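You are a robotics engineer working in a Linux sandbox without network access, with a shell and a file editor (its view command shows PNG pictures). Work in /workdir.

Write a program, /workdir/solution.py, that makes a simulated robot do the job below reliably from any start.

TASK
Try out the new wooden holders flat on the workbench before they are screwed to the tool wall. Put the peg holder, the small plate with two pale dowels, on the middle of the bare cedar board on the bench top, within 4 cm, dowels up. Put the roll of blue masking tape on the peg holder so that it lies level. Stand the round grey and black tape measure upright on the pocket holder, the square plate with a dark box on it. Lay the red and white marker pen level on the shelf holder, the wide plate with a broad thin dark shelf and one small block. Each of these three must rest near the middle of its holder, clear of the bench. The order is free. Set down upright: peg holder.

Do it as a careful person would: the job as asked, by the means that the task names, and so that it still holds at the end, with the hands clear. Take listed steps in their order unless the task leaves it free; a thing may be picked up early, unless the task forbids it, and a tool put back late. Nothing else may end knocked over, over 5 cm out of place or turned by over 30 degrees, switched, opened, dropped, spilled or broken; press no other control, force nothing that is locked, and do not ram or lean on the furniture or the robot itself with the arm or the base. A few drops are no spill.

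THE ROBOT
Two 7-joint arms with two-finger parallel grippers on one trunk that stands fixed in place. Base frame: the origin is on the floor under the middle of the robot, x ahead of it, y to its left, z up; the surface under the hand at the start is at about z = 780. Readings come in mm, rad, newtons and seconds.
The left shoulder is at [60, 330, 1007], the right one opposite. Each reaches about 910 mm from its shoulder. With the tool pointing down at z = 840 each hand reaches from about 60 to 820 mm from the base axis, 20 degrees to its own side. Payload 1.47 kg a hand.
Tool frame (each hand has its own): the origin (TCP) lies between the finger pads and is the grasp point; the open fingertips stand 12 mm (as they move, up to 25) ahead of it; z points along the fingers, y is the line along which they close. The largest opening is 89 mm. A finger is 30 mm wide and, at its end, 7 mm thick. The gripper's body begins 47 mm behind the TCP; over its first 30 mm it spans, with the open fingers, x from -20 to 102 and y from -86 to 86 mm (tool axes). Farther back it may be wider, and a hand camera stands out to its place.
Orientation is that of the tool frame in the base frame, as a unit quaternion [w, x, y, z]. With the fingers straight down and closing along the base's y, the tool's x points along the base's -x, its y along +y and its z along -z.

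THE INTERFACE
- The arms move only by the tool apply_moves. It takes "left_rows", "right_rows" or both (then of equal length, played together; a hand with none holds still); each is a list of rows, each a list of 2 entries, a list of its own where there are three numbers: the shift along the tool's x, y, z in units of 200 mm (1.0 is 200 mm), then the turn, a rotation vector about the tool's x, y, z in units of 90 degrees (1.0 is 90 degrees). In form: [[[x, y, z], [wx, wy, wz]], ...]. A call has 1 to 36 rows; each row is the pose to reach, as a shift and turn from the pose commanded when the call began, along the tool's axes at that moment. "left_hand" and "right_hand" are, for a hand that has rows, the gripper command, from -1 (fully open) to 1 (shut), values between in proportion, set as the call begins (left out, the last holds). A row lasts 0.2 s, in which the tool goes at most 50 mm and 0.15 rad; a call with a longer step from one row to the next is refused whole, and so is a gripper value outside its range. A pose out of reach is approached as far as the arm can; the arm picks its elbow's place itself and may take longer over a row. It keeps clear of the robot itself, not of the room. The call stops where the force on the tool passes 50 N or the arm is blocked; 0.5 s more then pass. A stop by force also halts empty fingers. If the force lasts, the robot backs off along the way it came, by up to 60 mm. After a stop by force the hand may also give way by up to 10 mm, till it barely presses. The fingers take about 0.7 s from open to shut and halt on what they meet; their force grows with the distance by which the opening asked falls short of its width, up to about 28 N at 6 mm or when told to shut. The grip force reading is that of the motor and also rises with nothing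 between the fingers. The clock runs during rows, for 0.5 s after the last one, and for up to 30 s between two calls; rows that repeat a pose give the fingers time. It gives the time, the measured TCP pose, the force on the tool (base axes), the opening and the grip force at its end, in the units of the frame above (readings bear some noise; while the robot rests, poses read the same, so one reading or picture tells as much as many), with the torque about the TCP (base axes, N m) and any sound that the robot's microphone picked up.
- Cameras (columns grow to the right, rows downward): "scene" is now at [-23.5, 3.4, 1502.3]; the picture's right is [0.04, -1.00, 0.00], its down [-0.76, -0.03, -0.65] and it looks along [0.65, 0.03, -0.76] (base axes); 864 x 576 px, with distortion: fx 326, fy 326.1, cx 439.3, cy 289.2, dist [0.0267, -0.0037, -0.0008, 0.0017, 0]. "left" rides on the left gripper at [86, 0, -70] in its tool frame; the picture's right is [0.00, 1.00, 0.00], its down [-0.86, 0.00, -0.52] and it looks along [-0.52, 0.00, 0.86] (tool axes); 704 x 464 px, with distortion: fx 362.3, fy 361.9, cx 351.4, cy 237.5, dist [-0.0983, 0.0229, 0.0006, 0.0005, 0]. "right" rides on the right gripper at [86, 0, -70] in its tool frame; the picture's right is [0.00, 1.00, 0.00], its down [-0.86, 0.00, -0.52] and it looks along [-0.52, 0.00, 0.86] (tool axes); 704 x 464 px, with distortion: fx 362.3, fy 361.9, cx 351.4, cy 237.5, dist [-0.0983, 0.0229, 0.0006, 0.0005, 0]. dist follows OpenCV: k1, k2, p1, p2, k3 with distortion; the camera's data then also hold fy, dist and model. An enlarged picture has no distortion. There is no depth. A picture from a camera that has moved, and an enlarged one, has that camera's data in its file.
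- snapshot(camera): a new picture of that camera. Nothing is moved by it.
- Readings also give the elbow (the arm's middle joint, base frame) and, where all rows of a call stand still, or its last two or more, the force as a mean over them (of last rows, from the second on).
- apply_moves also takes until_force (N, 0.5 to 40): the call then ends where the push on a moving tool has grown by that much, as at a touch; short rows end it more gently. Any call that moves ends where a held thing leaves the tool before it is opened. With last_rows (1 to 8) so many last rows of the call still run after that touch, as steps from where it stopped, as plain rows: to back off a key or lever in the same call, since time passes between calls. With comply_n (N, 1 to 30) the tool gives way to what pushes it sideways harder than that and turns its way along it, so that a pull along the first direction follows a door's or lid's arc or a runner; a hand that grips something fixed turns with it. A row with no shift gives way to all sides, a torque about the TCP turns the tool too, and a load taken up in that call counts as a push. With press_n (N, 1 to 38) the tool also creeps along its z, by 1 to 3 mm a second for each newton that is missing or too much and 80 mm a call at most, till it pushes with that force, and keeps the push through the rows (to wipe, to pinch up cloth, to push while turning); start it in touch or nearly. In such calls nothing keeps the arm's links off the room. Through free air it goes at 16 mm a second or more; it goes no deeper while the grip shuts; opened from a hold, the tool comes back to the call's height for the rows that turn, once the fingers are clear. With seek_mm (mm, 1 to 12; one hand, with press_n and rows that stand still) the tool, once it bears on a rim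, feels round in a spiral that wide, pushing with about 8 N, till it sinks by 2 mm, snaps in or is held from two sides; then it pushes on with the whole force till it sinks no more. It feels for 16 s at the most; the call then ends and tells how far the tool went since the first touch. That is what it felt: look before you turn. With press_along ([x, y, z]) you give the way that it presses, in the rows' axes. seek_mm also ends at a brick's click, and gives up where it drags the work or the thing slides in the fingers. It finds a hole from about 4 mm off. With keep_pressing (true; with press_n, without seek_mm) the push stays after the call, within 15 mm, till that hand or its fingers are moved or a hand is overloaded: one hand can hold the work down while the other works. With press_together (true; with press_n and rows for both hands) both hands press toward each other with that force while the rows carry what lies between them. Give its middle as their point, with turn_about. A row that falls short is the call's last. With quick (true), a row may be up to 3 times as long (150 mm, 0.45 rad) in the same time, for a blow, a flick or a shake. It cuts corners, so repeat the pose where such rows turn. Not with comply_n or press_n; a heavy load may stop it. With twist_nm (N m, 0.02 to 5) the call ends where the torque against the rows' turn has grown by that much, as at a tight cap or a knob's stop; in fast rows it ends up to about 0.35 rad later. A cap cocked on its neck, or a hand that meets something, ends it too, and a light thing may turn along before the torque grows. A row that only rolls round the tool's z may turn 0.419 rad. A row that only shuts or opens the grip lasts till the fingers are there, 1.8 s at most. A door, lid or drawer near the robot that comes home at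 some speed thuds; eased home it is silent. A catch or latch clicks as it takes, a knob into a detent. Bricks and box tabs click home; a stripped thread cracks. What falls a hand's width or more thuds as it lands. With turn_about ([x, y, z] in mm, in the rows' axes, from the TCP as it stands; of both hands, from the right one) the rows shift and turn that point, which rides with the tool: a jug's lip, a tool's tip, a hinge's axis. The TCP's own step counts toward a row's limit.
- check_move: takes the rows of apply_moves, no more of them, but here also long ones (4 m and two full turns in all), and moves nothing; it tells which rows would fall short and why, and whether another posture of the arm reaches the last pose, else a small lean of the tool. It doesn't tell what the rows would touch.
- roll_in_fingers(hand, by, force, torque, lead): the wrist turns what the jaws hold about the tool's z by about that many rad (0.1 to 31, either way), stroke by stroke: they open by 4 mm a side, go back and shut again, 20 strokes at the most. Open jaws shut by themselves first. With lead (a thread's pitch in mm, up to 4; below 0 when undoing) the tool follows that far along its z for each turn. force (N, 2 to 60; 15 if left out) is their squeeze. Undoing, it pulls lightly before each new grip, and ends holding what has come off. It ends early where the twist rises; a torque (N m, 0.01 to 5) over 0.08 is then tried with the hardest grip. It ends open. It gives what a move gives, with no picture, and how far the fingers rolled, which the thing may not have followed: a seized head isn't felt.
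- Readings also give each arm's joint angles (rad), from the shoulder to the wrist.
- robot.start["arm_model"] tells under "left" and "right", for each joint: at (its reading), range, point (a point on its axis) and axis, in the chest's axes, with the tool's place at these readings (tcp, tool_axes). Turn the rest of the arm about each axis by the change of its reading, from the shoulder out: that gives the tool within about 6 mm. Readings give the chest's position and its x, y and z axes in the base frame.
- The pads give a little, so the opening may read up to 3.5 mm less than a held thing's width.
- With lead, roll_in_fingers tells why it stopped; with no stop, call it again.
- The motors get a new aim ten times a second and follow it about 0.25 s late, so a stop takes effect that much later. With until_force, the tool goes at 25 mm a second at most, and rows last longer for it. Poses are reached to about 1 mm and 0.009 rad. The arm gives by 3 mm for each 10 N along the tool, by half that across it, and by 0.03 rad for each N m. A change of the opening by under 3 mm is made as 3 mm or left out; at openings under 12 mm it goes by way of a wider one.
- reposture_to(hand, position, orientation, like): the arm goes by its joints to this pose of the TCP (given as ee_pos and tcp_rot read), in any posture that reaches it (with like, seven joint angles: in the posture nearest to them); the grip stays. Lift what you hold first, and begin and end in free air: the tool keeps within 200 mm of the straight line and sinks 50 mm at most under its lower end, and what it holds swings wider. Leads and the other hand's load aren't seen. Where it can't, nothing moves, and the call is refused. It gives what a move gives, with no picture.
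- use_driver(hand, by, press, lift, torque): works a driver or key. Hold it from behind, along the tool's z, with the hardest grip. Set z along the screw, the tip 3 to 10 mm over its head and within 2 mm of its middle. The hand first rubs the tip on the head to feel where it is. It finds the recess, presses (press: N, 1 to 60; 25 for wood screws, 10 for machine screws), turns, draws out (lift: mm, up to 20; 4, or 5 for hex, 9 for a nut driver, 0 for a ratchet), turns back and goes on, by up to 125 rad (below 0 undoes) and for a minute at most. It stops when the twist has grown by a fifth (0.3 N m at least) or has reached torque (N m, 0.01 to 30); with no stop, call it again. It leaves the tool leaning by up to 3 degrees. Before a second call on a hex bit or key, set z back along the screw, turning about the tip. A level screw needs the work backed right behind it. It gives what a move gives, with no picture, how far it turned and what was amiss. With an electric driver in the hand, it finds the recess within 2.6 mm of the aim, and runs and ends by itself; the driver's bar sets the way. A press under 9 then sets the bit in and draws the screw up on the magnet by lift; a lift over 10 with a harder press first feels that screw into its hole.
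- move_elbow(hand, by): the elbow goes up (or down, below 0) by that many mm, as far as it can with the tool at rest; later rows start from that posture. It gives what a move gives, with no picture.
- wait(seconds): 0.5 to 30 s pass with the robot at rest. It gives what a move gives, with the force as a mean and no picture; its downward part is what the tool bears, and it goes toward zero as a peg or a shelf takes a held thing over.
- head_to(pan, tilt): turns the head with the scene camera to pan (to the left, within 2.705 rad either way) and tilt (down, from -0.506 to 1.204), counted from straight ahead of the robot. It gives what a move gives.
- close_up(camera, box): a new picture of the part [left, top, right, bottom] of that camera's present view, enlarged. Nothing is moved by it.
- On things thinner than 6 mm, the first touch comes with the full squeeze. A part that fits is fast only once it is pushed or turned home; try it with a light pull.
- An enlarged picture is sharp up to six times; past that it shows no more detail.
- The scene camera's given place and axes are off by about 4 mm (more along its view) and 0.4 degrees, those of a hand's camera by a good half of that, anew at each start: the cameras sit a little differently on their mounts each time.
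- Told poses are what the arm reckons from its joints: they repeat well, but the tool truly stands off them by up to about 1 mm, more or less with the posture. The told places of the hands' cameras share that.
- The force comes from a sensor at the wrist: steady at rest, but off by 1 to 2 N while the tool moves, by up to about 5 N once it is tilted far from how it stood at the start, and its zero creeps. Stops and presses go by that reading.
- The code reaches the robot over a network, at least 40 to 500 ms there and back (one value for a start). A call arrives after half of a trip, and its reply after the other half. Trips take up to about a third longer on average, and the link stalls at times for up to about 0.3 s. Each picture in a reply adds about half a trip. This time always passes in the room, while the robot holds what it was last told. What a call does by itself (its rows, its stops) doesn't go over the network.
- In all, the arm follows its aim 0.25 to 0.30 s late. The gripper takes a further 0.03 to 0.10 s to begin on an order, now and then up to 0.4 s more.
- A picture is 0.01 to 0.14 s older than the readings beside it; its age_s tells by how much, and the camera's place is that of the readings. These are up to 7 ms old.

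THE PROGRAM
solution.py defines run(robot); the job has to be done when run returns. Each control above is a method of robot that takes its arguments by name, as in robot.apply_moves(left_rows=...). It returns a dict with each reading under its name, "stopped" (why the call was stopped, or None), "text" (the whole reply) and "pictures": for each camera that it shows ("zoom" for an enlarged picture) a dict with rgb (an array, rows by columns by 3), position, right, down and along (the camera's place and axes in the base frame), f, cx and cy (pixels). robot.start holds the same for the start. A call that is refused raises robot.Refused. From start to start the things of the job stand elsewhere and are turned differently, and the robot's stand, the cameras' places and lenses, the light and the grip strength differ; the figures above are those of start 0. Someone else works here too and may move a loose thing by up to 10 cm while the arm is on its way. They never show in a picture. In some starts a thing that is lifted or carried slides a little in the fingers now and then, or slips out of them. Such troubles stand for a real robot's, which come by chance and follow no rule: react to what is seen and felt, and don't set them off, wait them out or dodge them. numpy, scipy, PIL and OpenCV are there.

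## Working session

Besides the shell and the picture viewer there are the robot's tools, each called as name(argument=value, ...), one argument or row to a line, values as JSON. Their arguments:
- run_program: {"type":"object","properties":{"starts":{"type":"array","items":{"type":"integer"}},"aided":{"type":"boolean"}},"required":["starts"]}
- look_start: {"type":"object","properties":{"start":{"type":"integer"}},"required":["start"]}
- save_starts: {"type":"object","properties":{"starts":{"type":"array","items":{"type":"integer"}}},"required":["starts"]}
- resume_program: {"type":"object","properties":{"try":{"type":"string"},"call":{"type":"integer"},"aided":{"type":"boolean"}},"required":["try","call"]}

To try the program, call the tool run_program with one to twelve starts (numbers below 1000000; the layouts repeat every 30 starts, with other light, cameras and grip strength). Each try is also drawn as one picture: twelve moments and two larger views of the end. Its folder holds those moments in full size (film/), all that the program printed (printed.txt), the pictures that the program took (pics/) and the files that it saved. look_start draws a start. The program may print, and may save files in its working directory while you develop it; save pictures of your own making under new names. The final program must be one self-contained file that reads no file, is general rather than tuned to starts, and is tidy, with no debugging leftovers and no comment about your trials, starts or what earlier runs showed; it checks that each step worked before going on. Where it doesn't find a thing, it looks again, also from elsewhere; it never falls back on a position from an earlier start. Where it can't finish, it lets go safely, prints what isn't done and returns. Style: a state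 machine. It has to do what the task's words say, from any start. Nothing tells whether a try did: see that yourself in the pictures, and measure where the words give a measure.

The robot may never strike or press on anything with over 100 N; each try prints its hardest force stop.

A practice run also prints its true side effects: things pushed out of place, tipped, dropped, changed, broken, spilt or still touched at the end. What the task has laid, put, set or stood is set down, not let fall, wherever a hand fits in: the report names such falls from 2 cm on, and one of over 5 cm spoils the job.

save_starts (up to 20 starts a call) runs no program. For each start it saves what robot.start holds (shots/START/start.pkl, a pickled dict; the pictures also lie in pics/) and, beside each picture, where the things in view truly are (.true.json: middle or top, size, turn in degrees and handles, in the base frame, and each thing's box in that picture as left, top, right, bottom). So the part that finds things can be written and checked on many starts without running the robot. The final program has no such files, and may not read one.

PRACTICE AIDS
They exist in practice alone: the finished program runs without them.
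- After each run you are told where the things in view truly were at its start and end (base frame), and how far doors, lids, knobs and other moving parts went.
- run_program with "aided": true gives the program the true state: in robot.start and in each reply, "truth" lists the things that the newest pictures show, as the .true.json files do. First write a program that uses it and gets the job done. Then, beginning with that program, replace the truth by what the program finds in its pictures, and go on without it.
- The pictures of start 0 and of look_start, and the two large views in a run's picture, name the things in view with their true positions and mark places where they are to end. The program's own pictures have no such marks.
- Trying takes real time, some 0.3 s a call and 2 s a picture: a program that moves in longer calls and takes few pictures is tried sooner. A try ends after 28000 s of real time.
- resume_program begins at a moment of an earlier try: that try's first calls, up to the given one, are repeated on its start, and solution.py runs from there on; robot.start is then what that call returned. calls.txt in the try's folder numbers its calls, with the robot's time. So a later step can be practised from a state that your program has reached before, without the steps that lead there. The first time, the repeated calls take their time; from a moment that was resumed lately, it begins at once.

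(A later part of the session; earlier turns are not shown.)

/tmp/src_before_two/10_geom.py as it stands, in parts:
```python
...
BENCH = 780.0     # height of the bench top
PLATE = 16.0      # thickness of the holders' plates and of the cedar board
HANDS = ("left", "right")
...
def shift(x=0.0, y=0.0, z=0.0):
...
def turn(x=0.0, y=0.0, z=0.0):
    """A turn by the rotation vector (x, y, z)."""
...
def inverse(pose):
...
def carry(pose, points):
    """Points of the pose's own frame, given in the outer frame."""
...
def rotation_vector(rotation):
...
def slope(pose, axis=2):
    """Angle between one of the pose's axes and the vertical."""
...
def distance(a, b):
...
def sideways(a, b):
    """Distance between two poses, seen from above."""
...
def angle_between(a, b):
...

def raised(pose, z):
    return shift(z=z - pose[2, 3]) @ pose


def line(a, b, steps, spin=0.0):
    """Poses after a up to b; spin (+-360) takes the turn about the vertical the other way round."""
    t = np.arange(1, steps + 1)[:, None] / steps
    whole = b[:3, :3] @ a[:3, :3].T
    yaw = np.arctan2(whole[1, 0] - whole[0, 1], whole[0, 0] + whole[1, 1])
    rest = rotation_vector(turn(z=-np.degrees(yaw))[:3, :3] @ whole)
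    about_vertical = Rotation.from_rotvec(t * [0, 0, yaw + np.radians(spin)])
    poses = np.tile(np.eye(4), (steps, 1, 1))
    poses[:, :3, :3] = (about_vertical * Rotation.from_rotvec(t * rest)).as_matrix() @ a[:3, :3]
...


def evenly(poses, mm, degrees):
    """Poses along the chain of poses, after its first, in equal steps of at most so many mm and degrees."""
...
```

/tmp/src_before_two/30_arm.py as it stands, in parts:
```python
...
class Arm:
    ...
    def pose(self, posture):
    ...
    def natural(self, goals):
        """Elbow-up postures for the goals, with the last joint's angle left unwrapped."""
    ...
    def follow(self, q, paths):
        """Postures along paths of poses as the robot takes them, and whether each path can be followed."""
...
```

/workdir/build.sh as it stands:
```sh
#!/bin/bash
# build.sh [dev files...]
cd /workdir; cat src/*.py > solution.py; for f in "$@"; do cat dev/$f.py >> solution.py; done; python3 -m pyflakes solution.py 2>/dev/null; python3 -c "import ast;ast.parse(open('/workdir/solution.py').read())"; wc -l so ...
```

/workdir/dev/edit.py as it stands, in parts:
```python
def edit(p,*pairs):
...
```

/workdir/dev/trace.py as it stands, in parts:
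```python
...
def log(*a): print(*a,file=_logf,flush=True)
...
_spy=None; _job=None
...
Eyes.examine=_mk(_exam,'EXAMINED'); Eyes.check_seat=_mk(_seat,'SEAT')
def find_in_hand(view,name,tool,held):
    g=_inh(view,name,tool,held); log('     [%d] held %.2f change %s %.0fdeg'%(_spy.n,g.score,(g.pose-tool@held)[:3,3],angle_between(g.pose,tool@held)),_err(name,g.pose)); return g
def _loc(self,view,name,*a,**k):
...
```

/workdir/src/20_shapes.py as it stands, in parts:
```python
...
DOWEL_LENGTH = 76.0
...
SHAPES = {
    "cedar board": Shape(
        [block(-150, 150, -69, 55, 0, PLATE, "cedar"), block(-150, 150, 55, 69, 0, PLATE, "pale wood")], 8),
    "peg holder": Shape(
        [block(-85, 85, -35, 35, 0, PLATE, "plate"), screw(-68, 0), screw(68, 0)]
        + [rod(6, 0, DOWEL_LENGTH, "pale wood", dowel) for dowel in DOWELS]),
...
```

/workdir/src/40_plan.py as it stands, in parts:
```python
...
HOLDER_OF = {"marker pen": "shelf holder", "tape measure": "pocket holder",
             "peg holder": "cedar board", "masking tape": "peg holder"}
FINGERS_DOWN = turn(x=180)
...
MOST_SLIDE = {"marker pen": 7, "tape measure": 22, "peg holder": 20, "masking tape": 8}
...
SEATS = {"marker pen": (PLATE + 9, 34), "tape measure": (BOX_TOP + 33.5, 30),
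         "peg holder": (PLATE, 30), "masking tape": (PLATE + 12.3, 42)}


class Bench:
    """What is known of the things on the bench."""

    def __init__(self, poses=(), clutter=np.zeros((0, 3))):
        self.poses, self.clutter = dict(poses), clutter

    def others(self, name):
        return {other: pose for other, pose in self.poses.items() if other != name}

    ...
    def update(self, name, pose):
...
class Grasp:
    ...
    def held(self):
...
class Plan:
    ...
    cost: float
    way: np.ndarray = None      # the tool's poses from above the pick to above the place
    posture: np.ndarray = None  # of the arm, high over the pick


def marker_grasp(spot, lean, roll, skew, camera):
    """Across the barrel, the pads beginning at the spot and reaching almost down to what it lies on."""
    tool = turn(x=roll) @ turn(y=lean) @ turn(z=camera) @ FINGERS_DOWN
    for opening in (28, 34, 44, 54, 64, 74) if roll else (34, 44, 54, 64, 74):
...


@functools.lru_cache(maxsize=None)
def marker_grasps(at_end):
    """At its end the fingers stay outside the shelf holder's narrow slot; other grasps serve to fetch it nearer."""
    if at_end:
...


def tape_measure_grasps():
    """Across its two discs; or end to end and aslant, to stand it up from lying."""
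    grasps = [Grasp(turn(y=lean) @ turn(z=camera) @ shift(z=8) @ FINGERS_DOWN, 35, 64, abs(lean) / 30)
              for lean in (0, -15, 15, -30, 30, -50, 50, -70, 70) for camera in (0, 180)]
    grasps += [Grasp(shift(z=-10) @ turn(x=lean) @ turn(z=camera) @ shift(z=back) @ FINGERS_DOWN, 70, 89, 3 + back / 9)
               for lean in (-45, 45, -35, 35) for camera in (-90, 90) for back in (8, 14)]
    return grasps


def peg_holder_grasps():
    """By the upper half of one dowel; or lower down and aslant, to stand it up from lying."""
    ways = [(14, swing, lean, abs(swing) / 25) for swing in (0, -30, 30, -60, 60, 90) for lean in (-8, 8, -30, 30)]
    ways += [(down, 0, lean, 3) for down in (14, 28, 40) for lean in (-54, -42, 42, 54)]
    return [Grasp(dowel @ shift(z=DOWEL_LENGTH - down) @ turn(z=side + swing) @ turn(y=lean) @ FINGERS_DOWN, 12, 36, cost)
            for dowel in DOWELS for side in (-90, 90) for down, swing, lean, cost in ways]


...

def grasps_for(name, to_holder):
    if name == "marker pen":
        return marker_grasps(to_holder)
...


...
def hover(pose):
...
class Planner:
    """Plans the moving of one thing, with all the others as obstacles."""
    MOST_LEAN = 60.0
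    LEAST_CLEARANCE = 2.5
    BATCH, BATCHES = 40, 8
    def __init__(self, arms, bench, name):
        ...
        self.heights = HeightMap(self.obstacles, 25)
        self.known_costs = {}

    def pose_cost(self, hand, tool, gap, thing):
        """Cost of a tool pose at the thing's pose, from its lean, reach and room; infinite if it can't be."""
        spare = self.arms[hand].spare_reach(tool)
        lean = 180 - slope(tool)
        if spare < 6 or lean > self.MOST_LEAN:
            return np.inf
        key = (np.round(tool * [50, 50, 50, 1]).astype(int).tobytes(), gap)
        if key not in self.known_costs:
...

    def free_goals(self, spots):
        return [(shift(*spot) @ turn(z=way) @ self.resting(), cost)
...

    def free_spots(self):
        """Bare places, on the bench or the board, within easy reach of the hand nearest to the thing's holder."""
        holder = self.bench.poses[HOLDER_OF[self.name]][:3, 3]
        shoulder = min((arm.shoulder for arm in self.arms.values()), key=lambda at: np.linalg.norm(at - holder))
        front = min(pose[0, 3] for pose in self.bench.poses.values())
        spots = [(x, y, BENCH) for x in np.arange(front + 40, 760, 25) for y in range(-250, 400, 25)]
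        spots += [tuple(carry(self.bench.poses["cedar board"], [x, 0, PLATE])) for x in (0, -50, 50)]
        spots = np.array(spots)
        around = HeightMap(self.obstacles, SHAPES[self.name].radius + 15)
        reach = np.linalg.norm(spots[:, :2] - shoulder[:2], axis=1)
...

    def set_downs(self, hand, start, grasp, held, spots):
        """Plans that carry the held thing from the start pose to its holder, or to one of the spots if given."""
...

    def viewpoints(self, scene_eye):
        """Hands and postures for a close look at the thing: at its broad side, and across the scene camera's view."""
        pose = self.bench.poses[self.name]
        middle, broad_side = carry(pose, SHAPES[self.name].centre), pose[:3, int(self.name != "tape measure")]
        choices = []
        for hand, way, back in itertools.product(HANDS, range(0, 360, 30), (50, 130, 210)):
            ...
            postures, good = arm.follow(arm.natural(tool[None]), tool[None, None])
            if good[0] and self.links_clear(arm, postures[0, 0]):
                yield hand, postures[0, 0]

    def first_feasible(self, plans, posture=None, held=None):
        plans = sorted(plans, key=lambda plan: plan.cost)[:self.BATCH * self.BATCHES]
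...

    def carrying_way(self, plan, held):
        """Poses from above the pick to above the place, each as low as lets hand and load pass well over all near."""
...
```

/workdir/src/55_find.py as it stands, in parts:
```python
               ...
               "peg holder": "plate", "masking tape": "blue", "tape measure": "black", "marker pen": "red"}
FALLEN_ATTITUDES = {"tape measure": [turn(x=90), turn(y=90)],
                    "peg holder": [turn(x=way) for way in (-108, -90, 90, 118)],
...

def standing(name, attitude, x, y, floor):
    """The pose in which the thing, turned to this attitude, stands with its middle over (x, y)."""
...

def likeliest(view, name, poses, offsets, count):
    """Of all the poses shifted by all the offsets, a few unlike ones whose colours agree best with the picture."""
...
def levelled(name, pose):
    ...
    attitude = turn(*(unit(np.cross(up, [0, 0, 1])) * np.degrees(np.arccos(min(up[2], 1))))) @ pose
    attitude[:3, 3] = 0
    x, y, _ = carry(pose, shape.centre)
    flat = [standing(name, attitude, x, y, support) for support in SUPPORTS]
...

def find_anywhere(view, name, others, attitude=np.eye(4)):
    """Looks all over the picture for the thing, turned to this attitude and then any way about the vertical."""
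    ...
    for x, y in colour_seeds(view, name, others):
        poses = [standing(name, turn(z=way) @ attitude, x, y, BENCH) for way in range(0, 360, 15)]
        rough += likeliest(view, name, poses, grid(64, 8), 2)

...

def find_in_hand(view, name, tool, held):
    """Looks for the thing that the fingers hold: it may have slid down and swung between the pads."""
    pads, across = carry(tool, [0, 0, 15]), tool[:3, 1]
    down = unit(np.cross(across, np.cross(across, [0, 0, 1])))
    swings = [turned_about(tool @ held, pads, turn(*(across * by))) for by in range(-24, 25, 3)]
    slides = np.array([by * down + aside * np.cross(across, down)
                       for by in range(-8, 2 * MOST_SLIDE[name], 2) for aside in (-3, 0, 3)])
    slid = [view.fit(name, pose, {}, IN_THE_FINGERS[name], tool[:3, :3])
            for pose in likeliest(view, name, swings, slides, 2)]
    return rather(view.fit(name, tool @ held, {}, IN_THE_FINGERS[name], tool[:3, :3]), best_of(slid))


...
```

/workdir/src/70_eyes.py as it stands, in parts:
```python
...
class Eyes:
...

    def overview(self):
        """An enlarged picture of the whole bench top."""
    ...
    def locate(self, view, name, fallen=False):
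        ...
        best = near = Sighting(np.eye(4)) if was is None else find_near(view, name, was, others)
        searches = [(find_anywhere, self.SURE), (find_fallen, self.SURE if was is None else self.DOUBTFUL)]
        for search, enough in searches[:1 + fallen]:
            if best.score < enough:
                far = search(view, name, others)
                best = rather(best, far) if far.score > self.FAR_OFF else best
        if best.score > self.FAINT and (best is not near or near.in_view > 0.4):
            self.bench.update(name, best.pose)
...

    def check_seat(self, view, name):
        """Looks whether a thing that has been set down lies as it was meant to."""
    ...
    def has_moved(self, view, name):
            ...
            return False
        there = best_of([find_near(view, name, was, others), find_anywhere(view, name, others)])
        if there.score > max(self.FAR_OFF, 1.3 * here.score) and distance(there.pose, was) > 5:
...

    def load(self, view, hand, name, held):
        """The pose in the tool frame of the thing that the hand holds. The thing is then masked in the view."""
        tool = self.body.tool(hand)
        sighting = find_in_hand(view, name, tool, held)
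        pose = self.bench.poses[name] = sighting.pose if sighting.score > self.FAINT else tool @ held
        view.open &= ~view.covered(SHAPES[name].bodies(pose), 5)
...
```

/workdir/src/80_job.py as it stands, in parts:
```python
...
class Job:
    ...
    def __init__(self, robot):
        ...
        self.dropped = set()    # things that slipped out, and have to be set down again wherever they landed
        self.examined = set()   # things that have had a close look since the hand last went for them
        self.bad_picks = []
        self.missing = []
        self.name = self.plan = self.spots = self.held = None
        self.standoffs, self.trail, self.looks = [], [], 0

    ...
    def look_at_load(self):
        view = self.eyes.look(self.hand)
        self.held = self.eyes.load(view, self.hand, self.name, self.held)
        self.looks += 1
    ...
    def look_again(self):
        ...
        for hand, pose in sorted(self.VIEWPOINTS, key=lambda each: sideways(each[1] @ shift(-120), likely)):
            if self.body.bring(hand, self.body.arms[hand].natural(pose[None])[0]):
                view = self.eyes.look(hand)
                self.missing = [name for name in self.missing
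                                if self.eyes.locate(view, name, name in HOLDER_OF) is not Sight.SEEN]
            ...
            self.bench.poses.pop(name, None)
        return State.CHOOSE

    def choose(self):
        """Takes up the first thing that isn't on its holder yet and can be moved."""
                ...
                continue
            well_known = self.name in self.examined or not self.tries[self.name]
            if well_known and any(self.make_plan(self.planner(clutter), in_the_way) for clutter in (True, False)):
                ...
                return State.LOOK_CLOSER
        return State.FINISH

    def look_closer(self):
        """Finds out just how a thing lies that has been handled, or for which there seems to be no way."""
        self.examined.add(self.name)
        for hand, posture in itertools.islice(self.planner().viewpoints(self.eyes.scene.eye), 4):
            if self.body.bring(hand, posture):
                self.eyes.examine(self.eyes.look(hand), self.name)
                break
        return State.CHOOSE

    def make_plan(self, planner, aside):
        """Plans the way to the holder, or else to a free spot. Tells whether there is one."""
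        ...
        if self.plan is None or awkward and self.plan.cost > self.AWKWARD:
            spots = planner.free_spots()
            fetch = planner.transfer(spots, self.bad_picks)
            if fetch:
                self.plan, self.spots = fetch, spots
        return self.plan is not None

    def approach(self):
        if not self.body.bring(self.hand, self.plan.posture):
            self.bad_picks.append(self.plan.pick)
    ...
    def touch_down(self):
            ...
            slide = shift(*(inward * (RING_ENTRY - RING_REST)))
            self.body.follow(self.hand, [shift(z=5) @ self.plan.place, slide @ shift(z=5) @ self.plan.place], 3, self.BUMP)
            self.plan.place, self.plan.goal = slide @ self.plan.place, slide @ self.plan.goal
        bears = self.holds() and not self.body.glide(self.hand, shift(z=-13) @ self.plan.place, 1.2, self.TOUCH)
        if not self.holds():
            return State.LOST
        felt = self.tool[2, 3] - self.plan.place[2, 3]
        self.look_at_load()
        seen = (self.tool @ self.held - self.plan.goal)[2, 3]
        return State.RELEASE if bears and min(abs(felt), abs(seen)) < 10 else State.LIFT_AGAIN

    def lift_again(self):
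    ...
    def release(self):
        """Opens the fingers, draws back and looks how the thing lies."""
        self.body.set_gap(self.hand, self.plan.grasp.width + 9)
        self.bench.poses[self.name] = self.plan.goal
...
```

View /workdir/runs/014_start33/film.png

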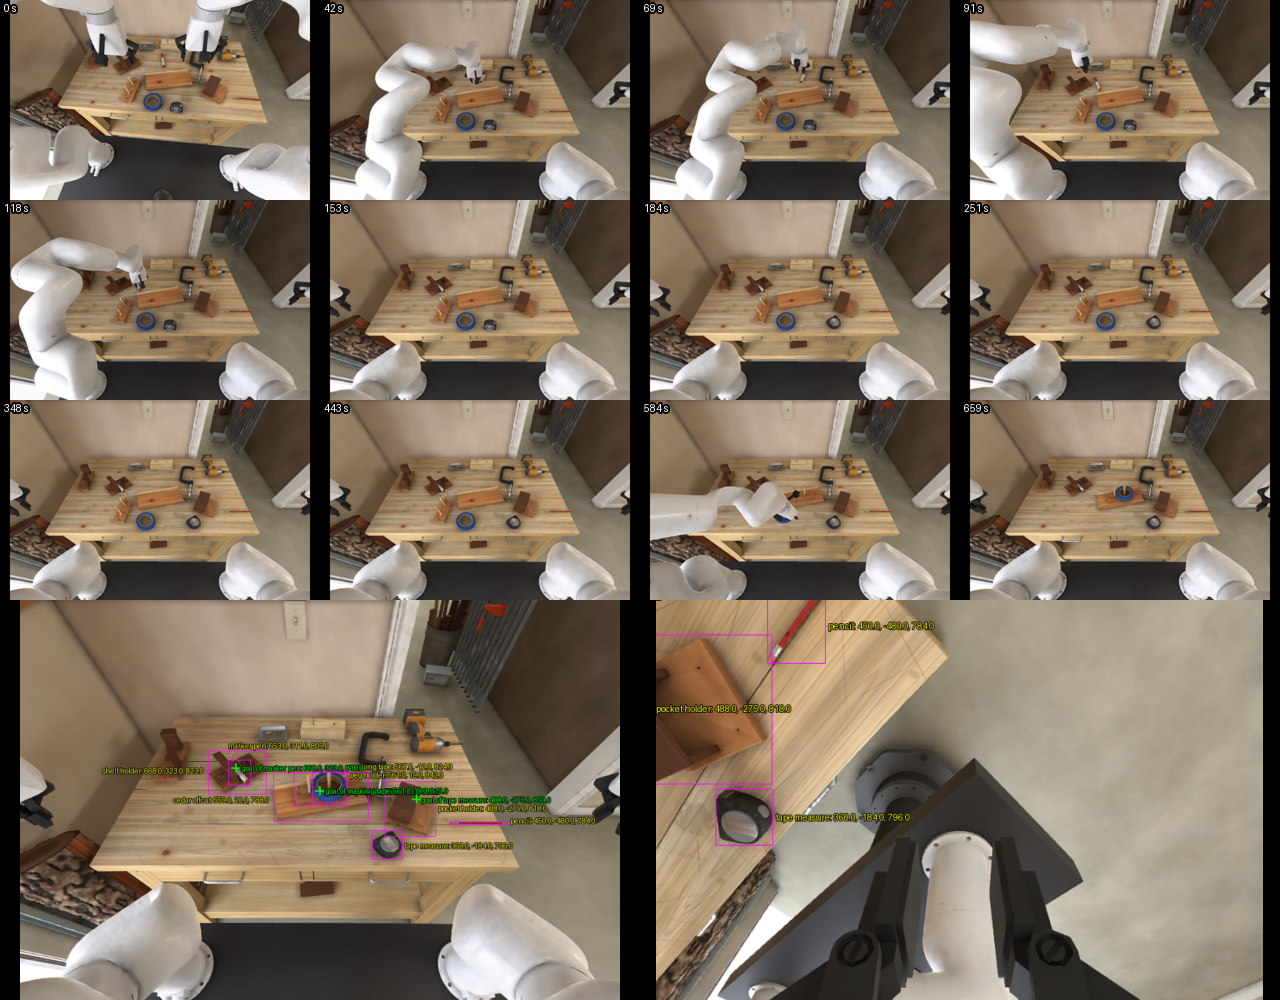

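```bash
cd /workdir && cp -r src /tmp/src_c5a && cat dev/edit.py && cat > /tmp/e.py <<'E'
exec(open('/workdir/dev/edit.py').read())
edit('/workdir/src/40_plan.py',
('''         "peg holder": (PLATE, 30), "masking tape": (PLATE + 12.3, 42)}
''','''         "peg holder": (PLATE, 30), "masking tape": (PLATE + 12.3, 42)}
# Attitudes in which a fallen thing may be laid down when it can't be stood up in one go.
LYING = {"tape measure": [turn(x=90), turn(x=-90), turn(y=90), turn(y=-90)], "peg holder": [turn(x=-108), turn(x=118)]}


def standing(name, attitude, x, y, floor):
    """The pose in which the thing, turned to this attitude, stands with its middle over (x, y)."""
    shape = SHAPES[name]
    middle = carry(attitude, shape.centre)
    return shift(x - middle[0], y - middle[1], floor - carry(attitude, shape.points)[:, 2].min()) @ attitude
'''),
(('''    way: np.ndarray = None ''','''

def marker_grasp('''),'''    start: np.ndarray           # the arm's posture at the pick
    above: np.ndarray = None    # and high over it
    way: np.ndarray = None      # the tool's poses from above the pick to above the place
'''),
(('''def tape_measure_grasps():''','''

def peg_holder_grasps'''),'''def tape_measure_grasps():
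    """Across its two discs; or, when it lies on one, end to end or from top to bottom."""
    grasps = [Grasp(turn(y=lean) @ turn(z=camera) @ shift(z=-2) @ FINGERS_DOWN, 35, 64, min(abs(lean) / 30, 2))
              for lean in range(-180, 180, 15) for camera in (0, 180)]
    for side, camera, back in itertools.product((-1, 1), (-90, 90), (8, 14)):
        hand = turn(z=camera) @ shift(z=back) @ FINGERS_DOWN
        grasps += [Grasp(shift(z=-10) @ turn(x=side * lean) @ hand, 70, 89, 3 + back / 9)
                   for lean in (35, 45, 55, 65, 90)]
        grasps.append(Grasp(turn(x=side * 90) @ turn(z=90) @ hand, 67, 89, 4 + back / 9))
    return grasps
'''),
('''    return [Grasp(dowel @ shift(z=DOWEL_LENGTH - down) @ turn(z=side + swing) @ turn(y=lean) @ FINGERS_DOWN, 12, 36, cost)
            for dowel''','''    return [Grasp(dowel @ shift(z=DOWEL_LENGTH - down) @ turn(z=side + swing) @ turn(y=lean) @ FINGERS_DOWN,
                  12, 36, cost)
            for dowel'''),
('''    MOST_LEAN = 60.0
''','''    MOST_LEAN = 66.0
'''),
('''        self.known_costs = {}

''','''        self.known_costs = {}
        self.own_parts = {hand: cKDTree(np.vstack([arms[hand].shoulder, arms[other].parked_points()]))
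                          for hand, other in (HANDS, HANDS[::-1])}

'''),
('''        if spare < 6 or lean > self.MOST_LEAN:
            return np.inf
''','''        if spare < 6 or lean > self.MOST_LEAN or carry(tool, [0, 0, -300])[0] < 170:
            return np.inf
'''),
(('''    def free_goals(self, spots):''','''    def free_spots(self):'''),'''    def free_goals(self):
        """Poses on bare places, each with a cost: upright, or for a fallen thing also lying handier than it does."""
        lying = LYING.get(self.name, []) if slope(self.bench.poses[self.name]) > 30 else []
        goals = []
        for (spot, cost), way in itertools.product(self.free_spots(), range(0, 360, 30)):
            upright, *others = (standing(self.name, turn(z=way) @ each, *spot) for each in [np.eye(4), *lying])
            goals += [(upright, cost)] + [(goal, cost + 4 + self.righting_cost(goal)) for goal in others]
        return [(goal, cost) for goal, cost in goals if np.isfinite(cost)]

    def righting_cost(self, thing):
        """Cost of the best pick by which the thing could be stood up from this pose."""
        return min(self.pose_cost(hand, thing @ grasp.tool, grasp.opening, thing) for hand in HANDS
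                   for grasp in grasps_for(self.name, True) if 180 - slope(grasp.tool) < 50)

'''),
('''        spots += [tuple(carry(self.bench.poses["cedar board"], [x, 0, PLATE])) for x in (0, -50, 50)]
''','''        if "cedar board" in self.bench.poses:
            spots += [tuple(carry(self.bench.poses["cedar board"], [x, 0, PLATE])) for x in (0, -50, 50)]
'''),
('''        holder = self.bench.poses[HOLDER_OF[self.name]][:3, 3]
        shoulder''','''        holder = self.bench.poses.get(HOLDER_OF[self.name], self.bench.poses[self.name])[:3, 3]
        shoulder'''),
('''        spots = np.array(spots)
''','''        spots = np.reshape(spots, (-1, 3))
'''),
(('''    def set_downs(self''','''    def viewpoints('''),'''    def set_downs(self, hand, pick, start, grasp, held, goals):
        """Plans that carry the held thing from the pick to one of the goals, or without them to its holder."""
        if goals is None:
            goals = holder_goals(self.name, held, self.bench.poses[HOLDER_OF[self.name]])
        in_thing = inverse(held)
        plans = []
        for goal, cost in goals:
            place = goal @ in_thing
            cost += self.pose_cost(hand, place, min(grasp.width + 9, 89), goal)
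            if np.isfinite(cost):
                yaw = yaw_between(pick, place)
                cost += sideways(pick, place) / 1000
                plans += [Plan(hand, grasp, pick, place, goal, spin, cost + abs(yaw + spin) / 120, start)
                          for spin in (0.0, -360 * np.sign(yaw)) if abs(yaw + spin) < 290]
        return plans

    def picks(self, hand, to_holder, avoid):
        """The hand's best grasps that the arm can get to: each with its cost, and the postures at and above it."""
        arm, thing = self.arms[hand], self.bench.poses[self.name]
        ranked = []
        for grasp in grasps_for(self.name, to_holder):
            pick = thing @ grasp.tool
            failures = sum(distance(other, pick) < 25 and angle_between(other, pick) < 25 for other in avoid)
            cost = grasp.cost + self.pose_cost(hand, pick, grasp.opening, thing) + 4 * failures
            if np.isfinite(cost) and failures < 3:
                ranked.append((cost, grasp, pick))
        if not ranked:
            return []
        costs, grasps, picks = zip(*sorted(ranked, key=lambda each: each[0])[:self.BATCH])
        starts = arm.natural(np.array(picks))
        ways = [np.vstack([line(pick, hover(pick), 3), line(hover(pick), transit_pose(arm, hover(pick)), 5)])
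                for pick in picks]
        postures, good = arm.follow(starts, np.array(ways))
        return [(grasp, cost, start, way[-1])
                for grasp, cost, start, way, ok in zip(grasps, costs, starts, postures, good)
                if ok and all(self.links_clear(hand, q) for q in (start, way[2], way[-1]))]

    def transfer(self, goals=None, avoid=()):
        """The best way to pick the thing up and set it down, or None. Picks near those to avoid cost more."""
        plans = []
        for hand in HANDS:
            for grasp, cost, start, above in self.picks(hand, goals is None, avoid):
                pick = self.bench.poses[self.name] @ grasp.tool
                plans += [replace(plan, cost=plan.cost + cost, above=above)
                          for plan in self.set_downs(hand, pick, start, grasp, grasp.held(), goals)]
        return self.first_feasible(plans)

    def onward(self, hand, tool, posture, grasp, held, goals):
        """The best way to set down what the hand holds, from where the hand is, or None."""
        return self.first_feasible(self.set_downs(hand, tool, posture, grasp, held, goals), held)

'''),
('''        middle, broad_side = carry(pose, SHAPES[self.name].centre), pose[:3, int(self.name != "tape measure")]
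''','''        middle, broad_side = carry(pose, SHAPES[self.name].centre), pose[:3, 1]
'''),
('''            if good[0] and self.links_clear(arm, postures[0, 0]):''','''            if good[0] and self.links_clear(hand, postures[0, 0]):'''),
(('''    def first_feasible(self''','''    def carrying_way('''),'''    def first_feasible(self, plans, held=None):
        plans = sorted(plans, key=lambda plan: plan.cost)[:self.BATCH * self.BATCHES]
        for first in range(0, len(plans), self.BATCH):
            batch = plans[first:first + self.BATCH]
            good = [plan for hand in HANDS for plan in self.feasible(hand, [p for p in batch if p.hand == hand], held)]
            if good:
                return min(good, key=lambda plan: plan.cost)
        return None

    def feasible(self, hand, plans, held):
        """Those plans whose whole way the arm can follow."""
        if not plans:
            return []
        for plan in plans:
            plan.way = self.carrying_way(plan, plan.grasp.held() if held is None else held)
        ways = [np.vstack([line(plan.pick, plan.way[0], 3), plan.way[1:], line(plan.way[-1], plan.place, 3),
                           line(plan.place, hover(plan.place), 3)]) for plan in plans]
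        postures, good = self.arms[hand].follow(np.array([plan.start for plan in plans]), np.array(ways))
        return [plan for plan, ok, way in zip(plans, good, postures)
                if ok and all(self.links_clear(hand, q) for q in (*way[2::5], way[-4], way[-1]))]

    def links_clear(self, hand, posture):
        """Whether the arm keeps its elbow up, and clear of the bench, the things and the robot itself."""
        arm = self.arms[hand]
        links = arm.links(posture)
        return (links[0, 2] > arm.shoulder[2] - 90 and abs(links[0, 1]) < 600 and links[:, 2].min() > BENCH + 75
                and self.tree.query(links)[0].min() > 65 and self.own_parts[hand].query(links)[0].min() > 160)

'''),
('''def grasps_for(name, to_holder):
''','''@functools.lru_cache(maxsize=None)
def grasps_for(name, to_holder):
'''),
('''@functools.lru_cache(maxsize=None)
def marker_grasps''','''def marker_grasps'''),
)
edit('/workdir/src/55_find.py',
(('''def standing(name''','''def likeliest'''),''),
('''FALLEN_ATTITUDES = {"tape measure": [turn(x=90), turn(y=90)],''','''FALLEN_ATTITUDES = {"tape measure": [turn(x=90)] + [turn(y=way) for way in (90, 120, 150, 180)],'''),
('''    swings = [turned_about(tool @ held, pads, turn(*(across * by))) for by in range(-24, 25, 3)]
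''','''    most = 24 if name in ("peg holder", "masking tape") else 0
    swings = [turned_about(tool @ held, pads, turn(*(across * by))) for by in range(-most, most + 1, 3)]
'''),
('''range(-8, 2 * MOST_SLIDE[name], 2)''','''range(-8, MOST_SLIDE[name] * 5 // 2, 2)'''),
('''it may have slid down and swung between the pads."""''','''it may have slid down, and swung if it is held off its middle."""'''),
)
edit('/workdir/src/10_geom.py',
('''def raised(pose, z):''','''def yaw_between(a, b):
    """That part of the turn from one pose to the other which is about the vertical."""
    whole = b[:3, :3] @ a[:3, :3].T
    return np.degrees(np.arctan2(whole[1, 0] - whole[0, 1], whole[0, 0] + whole[1, 1]))


def raised(pose, z):'''),
('''    whole = b[:3, :3] @ a[:3, :3].T
    yaw = np.arctan2(whole[1, 0] - whole[0, 1], whole[0, 0] + whole[1, 1])
    rest = rotation_vector(turn(z=-np.degrees(yaw))[:3, :3] @ whole)
    about_vertical = Rotation.from_rotvec(t * [0, 0, yaw + np.radians(spin)])
''','''    yaw = yaw_between(a, b)
    rest = rotation_vector((turn(z=-yaw) @ b)[:3, :3] @ a[:3, :3].T)
    about_vertical = Rotation.from_rotvec(t * [0, 0, np.radians(yaw + spin)])
'''))
open('/workdir/src/30_arm.py','a').write('''
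    def parked_points(self):
        """Points along the whole arm as it waits."""
        return np.vstack([self.shoulder, self.links(self.PARKED[0]), self.pose(self.PARKED[0])[:3, 3]])
''')
E
python3 /tmp/e.py && sed -n '/^class Plan:/,/^def marker_grasp/p' src/40_plan.py
```

```text
def edit(p,*pairs):
    s=open(p).read()
    for a,b in pairs:
        if isinstance(a,tuple): a=s[s.index(a[0]):s.index(a[1],s.index(a[0])) if a[1] else None]
        assert s.count(a)==1,(p,a,s.count(a))
        s=s.replace(a,b)
    open(p,'w').write(s)
class Plan:
    hand: str
    grasp: Grasp
    pick: np.ndarray            # the tool's pose where the carrying begins
    place: np.ndarray           # the tool's pose at the set-down
    goal: np.ndarray            # the thing's pose there
    spin: float
    cost: float
    start: np.ndarray           # the arm's posture at the pick
    above: np.ndarray = None    # and high over it
    way: np.ndarray = None      # the tool's poses from above the pick to above the place


def marker_grasp(spot, lean, roll, skew, camera):
```

```bash
cd /workdir && cat > /tmp/e.py <<'E'
exec(open('/workdir/dev/edit.py').read())
edit('/workdir/src/40_plan.py',
('''        if spare < 6 or lean > self.MOST_LEAN or carry(tool, [0, 0, -300])[0] < 170:
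            return np.inf
''','''        if spare < 6 or lean > self.MOST_LEAN or self.own_parts[hand].query(carry(tool, [0, 0, -300]))[0] < 200:
            return np.inf
'''))
edit('/workdir/src/55_find.py',
('''def find_anywhere(view, name, others, attitude=np.eye(4)):''','''def find_anywhere(view, name, others, attitude):'''),
('''        poses = [standing(name, turn(z=way) @ attitude, x, y, BENCH) for way in range(0, 360, 15)]
''','''        poses = [standing(name, turn(z=way) @ attitude, x, y, BENCH) for way in range(0, 360, 15)]
'''),
('''    attitude[:3, 3] = 0
''',''),
)
edit('/workdir/src/70_eyes.py',
('''        searches = [(find_anywhere, self.SURE), (find_fallen, self.SURE if was is None else self.DOUBTFUL)]
        for search, enough in searches[:1 + fallen]:
            if best.score < enough:
                far = search(view, name, others)
                best = rather(best, far) if far.score > self.FAR_OFF else best
''','''        if best.score < self.SURE:
            best = self.weigh(best, find_anywhere(view, name, others, near.pose))
        if fallen and best.score < (self.SURE if was is None else self.DOUBTFUL):
            best = self.weigh(best, find_fallen(view, name, others))
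'''),
('''    def check_seat(self''','''    def weigh(self, best, far):
        return rather(best, far) if far.score > self.FAR_OFF else best

    def check_seat(self'''),
('''find_anywhere(view, name, others)])''','''find_anywhere(view, name, others, was)])'''),
('''    def overview(self):''','''    def look_from(self, hand, posture):
        """The empty hand's view from this posture, past its open fingers; None if it can't get there."""
        if not self.body.bring(hand, posture):
            return None
        self.body.set_gap(hand, 89)
        return self.look(hand)

    def overview(self):'''),
('''    def load(self, view, hand, name, held):
        """The pose in the tool frame of the thing that the hand holds. The thing is then masked in the view."""
        tool = self.body.tool(hand)
        sighting = find_in_hand(view, name, tool, held)
''','''    def load(self, view, hand, name, taken, held):
        """The pose in the tool frame of the load, which was so taken and last so held. It is then masked out."""
        tool = self.body.tool(hand)
        sighting = find_in_hand(view, name, tool, taken, held)
'''),
)
edit('/workdir/src/55_find.py',
('''def find_in_hand(view, name, tool, held):''','''def find_in_hand(view, name, tool, taken, held):'''),
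('''turned_about(tool @ held, pads,''','''turned_about(tool @ taken, pads,'''),
('''    slid = [view.fit(name, pose, {}, IN_THE_FINGERS[name], tool[:3, :3])
            for pose in likeliest(view, name, swings, slides, 2)]
    return rather(view.fit(name, tool @ held, {}, IN_THE_FINGERS[name], tool[:3, :3]), best_of(slid))
''','''    unmoved, before, *slid = (view.fit(name, pose, {}, IN_THE_FINGERS[name], tool[:3, :3])
                              for pose in [tool @ taken, tool @ held, *likeliest(view, name, swings, slides, 2)])
    return rather(best_of([unmoved, before]), best_of(slid))
'''),
)
edit('/workdir/src/80_job.py',
('''        self.examined = set()   # things that have had a close look since the hand last went for them
''','''        self.examined = {}      # poses found by a close look since the hand last went for the thing
'''),
('''        self.name = self.plan = self.spots = self.held = None
''','''        self.name = self.plan = self.held = None
        self.parking = None     # the goals on bare places, if the thing isn't going to its holder yet
'''),
('''self.eyes.load(view, self.hand, self.name, self.held)''','''self.eyes.load(view, self.hand, self.name, self.plan.grasp.held(), self.held)'''),
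('''            if self.body.bring(hand, self.body.arms[hand].natural(pose[None])[0]):
                view = self.eyes.look(hand)
''','''            view = self.eyes.look_from(hand, self.body.arms[hand].natural(pose[None])[0])
            if view:
'''),
(('''            well_known = ''','''        return State.FINISH'''),'''            examined = self.examined.get(self.name)
            pose = self.bench.poses[self.name]
            looked = examined is not None and distance(examined, pose) < 15 and angle_between(examined, pose) < 20
            untouched = not self.tries[self.name] and slope(pose) < 3
            if (looked or untouched) and any(self.make_plan(self.planner(each), in_the_way) for each in (True, False)):
                self.tries[self.name] += 1
                self.examined.pop(self.name, None)
                return State.APPROACH
            if not looked:
                return State.LOOK_CLOSER
'''),
(('''        self.examined.add(self.name)''','''        return State.CHOOSE

    def make_plan'''),'''        for hand, posture in itertools.islice(self.planner().viewpoints(self.eyes.scene.eye), 4):
            view = self.eyes.look_from(hand, posture)
            if view:
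                self.eyes.examine(view, self.name)
                break
        self.examined[self.name] = self.bench.poses[self.name]
'''),
('''            spots = planner.free_spots()
            fetch = planner.transfer(spots, self.bad_picks)
            if fetch:
                self.plan, self.spots = fetch, spots
''','''            goals = planner.free_goals()
            fetch = planner.transfer(goals, self.bad_picks)
            if fetch:
                self.plan, self.parking = fetch, goals
'''),
('self.plan.posture','self.plan.above'),
('''        bears = self.holds() and not self.body.glide(self.hand, shift(z=-13) @ self.plan.place, 1.2, self.TOUCH)
        if not self.holds():
            return State.LOST
        felt = self.tool[2, 3] - self.plan.place[2, 3]
        self.look_at_load()
        seen = (self.tool @ self.held - self.plan.goal)[2, 3]
        return State.RELEASE if bears and min(abs(felt), abs(seen)) < 10 else State.LIFT_AGAIN
''','''        heights = [self.plan.place[2, 3], self.seat_height(self.plan.grasp.held())]
        deepest = raised(self.plan.place, min(heights) - 13)
        bears = self.holds() and not self.body.glide(self.hand, deepest, 1.2, self.TOUCH)
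        if not self.holds():
            return State.LOST
        self.look_at_load()
        miss = np.abs(self.tool[2, 3] - [*heights, self.seat_height(self.held)]).min()
        return State.RELEASE if bears and miss < 10 else State.LIFT_AGAIN

    def seat_height(self, held):
        """The tool's height at which the load, if it is held so, rests at its goal."""
        return (self.plan.place + self.plan.goal - self.plan.place @ held)[2, 3]
'''),
('''            self.body.follow(self.hand, [shift(z=5) @ self.plan.place, slide @ shift(z=5) @ self.plan.place], 3, self.BUMP)
''','''            low = shift(z=5) @ self.plan.place
            self.body.follow(self.hand, [low, slide @ low], 3, self.BUMP)
'''),
('''self.body.set_gap(self.hand, self.plan.grasp.width + 9)''','''self.body.set_gap(self.hand, min(self.plan.grasp.width + 9, 89))'''),
)
s=open('/workdir/src/80_job.py').read().replace('self.spots','self.parking'); open('/workdir/src/80_job.py','w').write(s)
s=open('/workdir/dev/trace.py').read().replace('self.spots','self.parking').replace('def find_in_hand(view,name,tool,held):\n    g=_inh(view,name,tool,held)','def find_in_hand(view,name,tool,taken,held):\n    g=_inh(view,name,tool,taken,held)'); open('/workdir/dev/trace.py','w').write(s)
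E
python3 /tmp/e.py && grep -n "def standing" -A6 src/40_plan.py; grep -n "def levelled" -A12 src/55_find.py; ./build.sh trace
```

```text
24:def standing(name, attitude, x, y, floor):
25-    """The pose in which the thing, turned to this attitude, stands with its middle over (x, y)."""
26-    shape = SHAPES[name]
27-    middle = carry(attitude, shape.centre)
28-    return shift(x - middle[0], y - middle[1], floor - carry(attitude, shape.points)[:, 2].min()) @ attitude
29-
30-
97:def levelled(name, pose):
98-    """The pose, laid flat on the nearest support by the smallest turn."""
99-    shape = SHAPES[name]
100-    axis = np.abs(pose[2, :3]).argmax()
101-    up = pose[:3, axis] * np.sign(pose[2, axis])
102-    attitude = turn(*(unit(np.cross(up, [0, 0, 1])) * np.degrees(np.arccos(min(up[2], 1))))) @ pose
103-    x, y, _ = carry(pose, shape.centre)
104-    flat = [standing(name, attitude, x, y, support) for support in SUPPORTS]
105-    return min(flat, key=lambda each: distance(each, pose))
106-
107-
108-def unrolled(pose):
109-    """The pose, rolled about its x axis till its y axis is level."""
1915 solution.py
```

```bash
cd /workdir && cat > dev/tumble.py <<'E'


# ---- dev only: handles only ONLY, and drops it several times in mid-carry
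ONLY=['tape measure']; NDROPS=3
_follow=Body.follow; _drop={}
def _follow2(self,hand,poses,mm=25.0,force=None):
    import sys as _s
    if not _drop:
        rng=np.random.default_rng(int(abs(_spy.start['pictures']['scene']['position'][0]*1000+_spy.start['pictures']['scene']['f']*100))+1)
        _drop.update(rng=rng,n=dict.fromkeys(ONLY,NDROPS))
    if _s._getframe(1).f_code.co_name=='carry_over' and _drop['n'].get(_job.name) and not _job.parking:
        steps=evenly([self.tool(hand),*poses],mm,6.0)
        if len(steps)>3:
            _drop['n'][_job.name]-=1
            k=max(1,min(len(steps)-2,int(_drop['rng'].uniform(.3,.9)*len(steps))))
            _follow(self,hand,list(steps[:k]),mm)
            if self.gap(hand)>5:
                self.call('apply_moves',**{hand+'_rows':self.rows(hand,steps[k:k+2]),hand+'_hand':max(-1,1-2*(self.gap(hand)+14)/89)})
                self.call('wait',seconds=1.0); self.set_gap(hand,0); log('FORCED DROP',_job.name,self.tool(hand)[:3,3])
            return False
    return _follow(self,hand,poses,mm,force)
Body.follow=_follow2
_done=Job.done
Job.done=lambda s,n: n not in ONLY or _done(s,n)
Job.MOST_TRIES=16
E
./build.sh trace tumble
```

```text
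1940 solution.py
```

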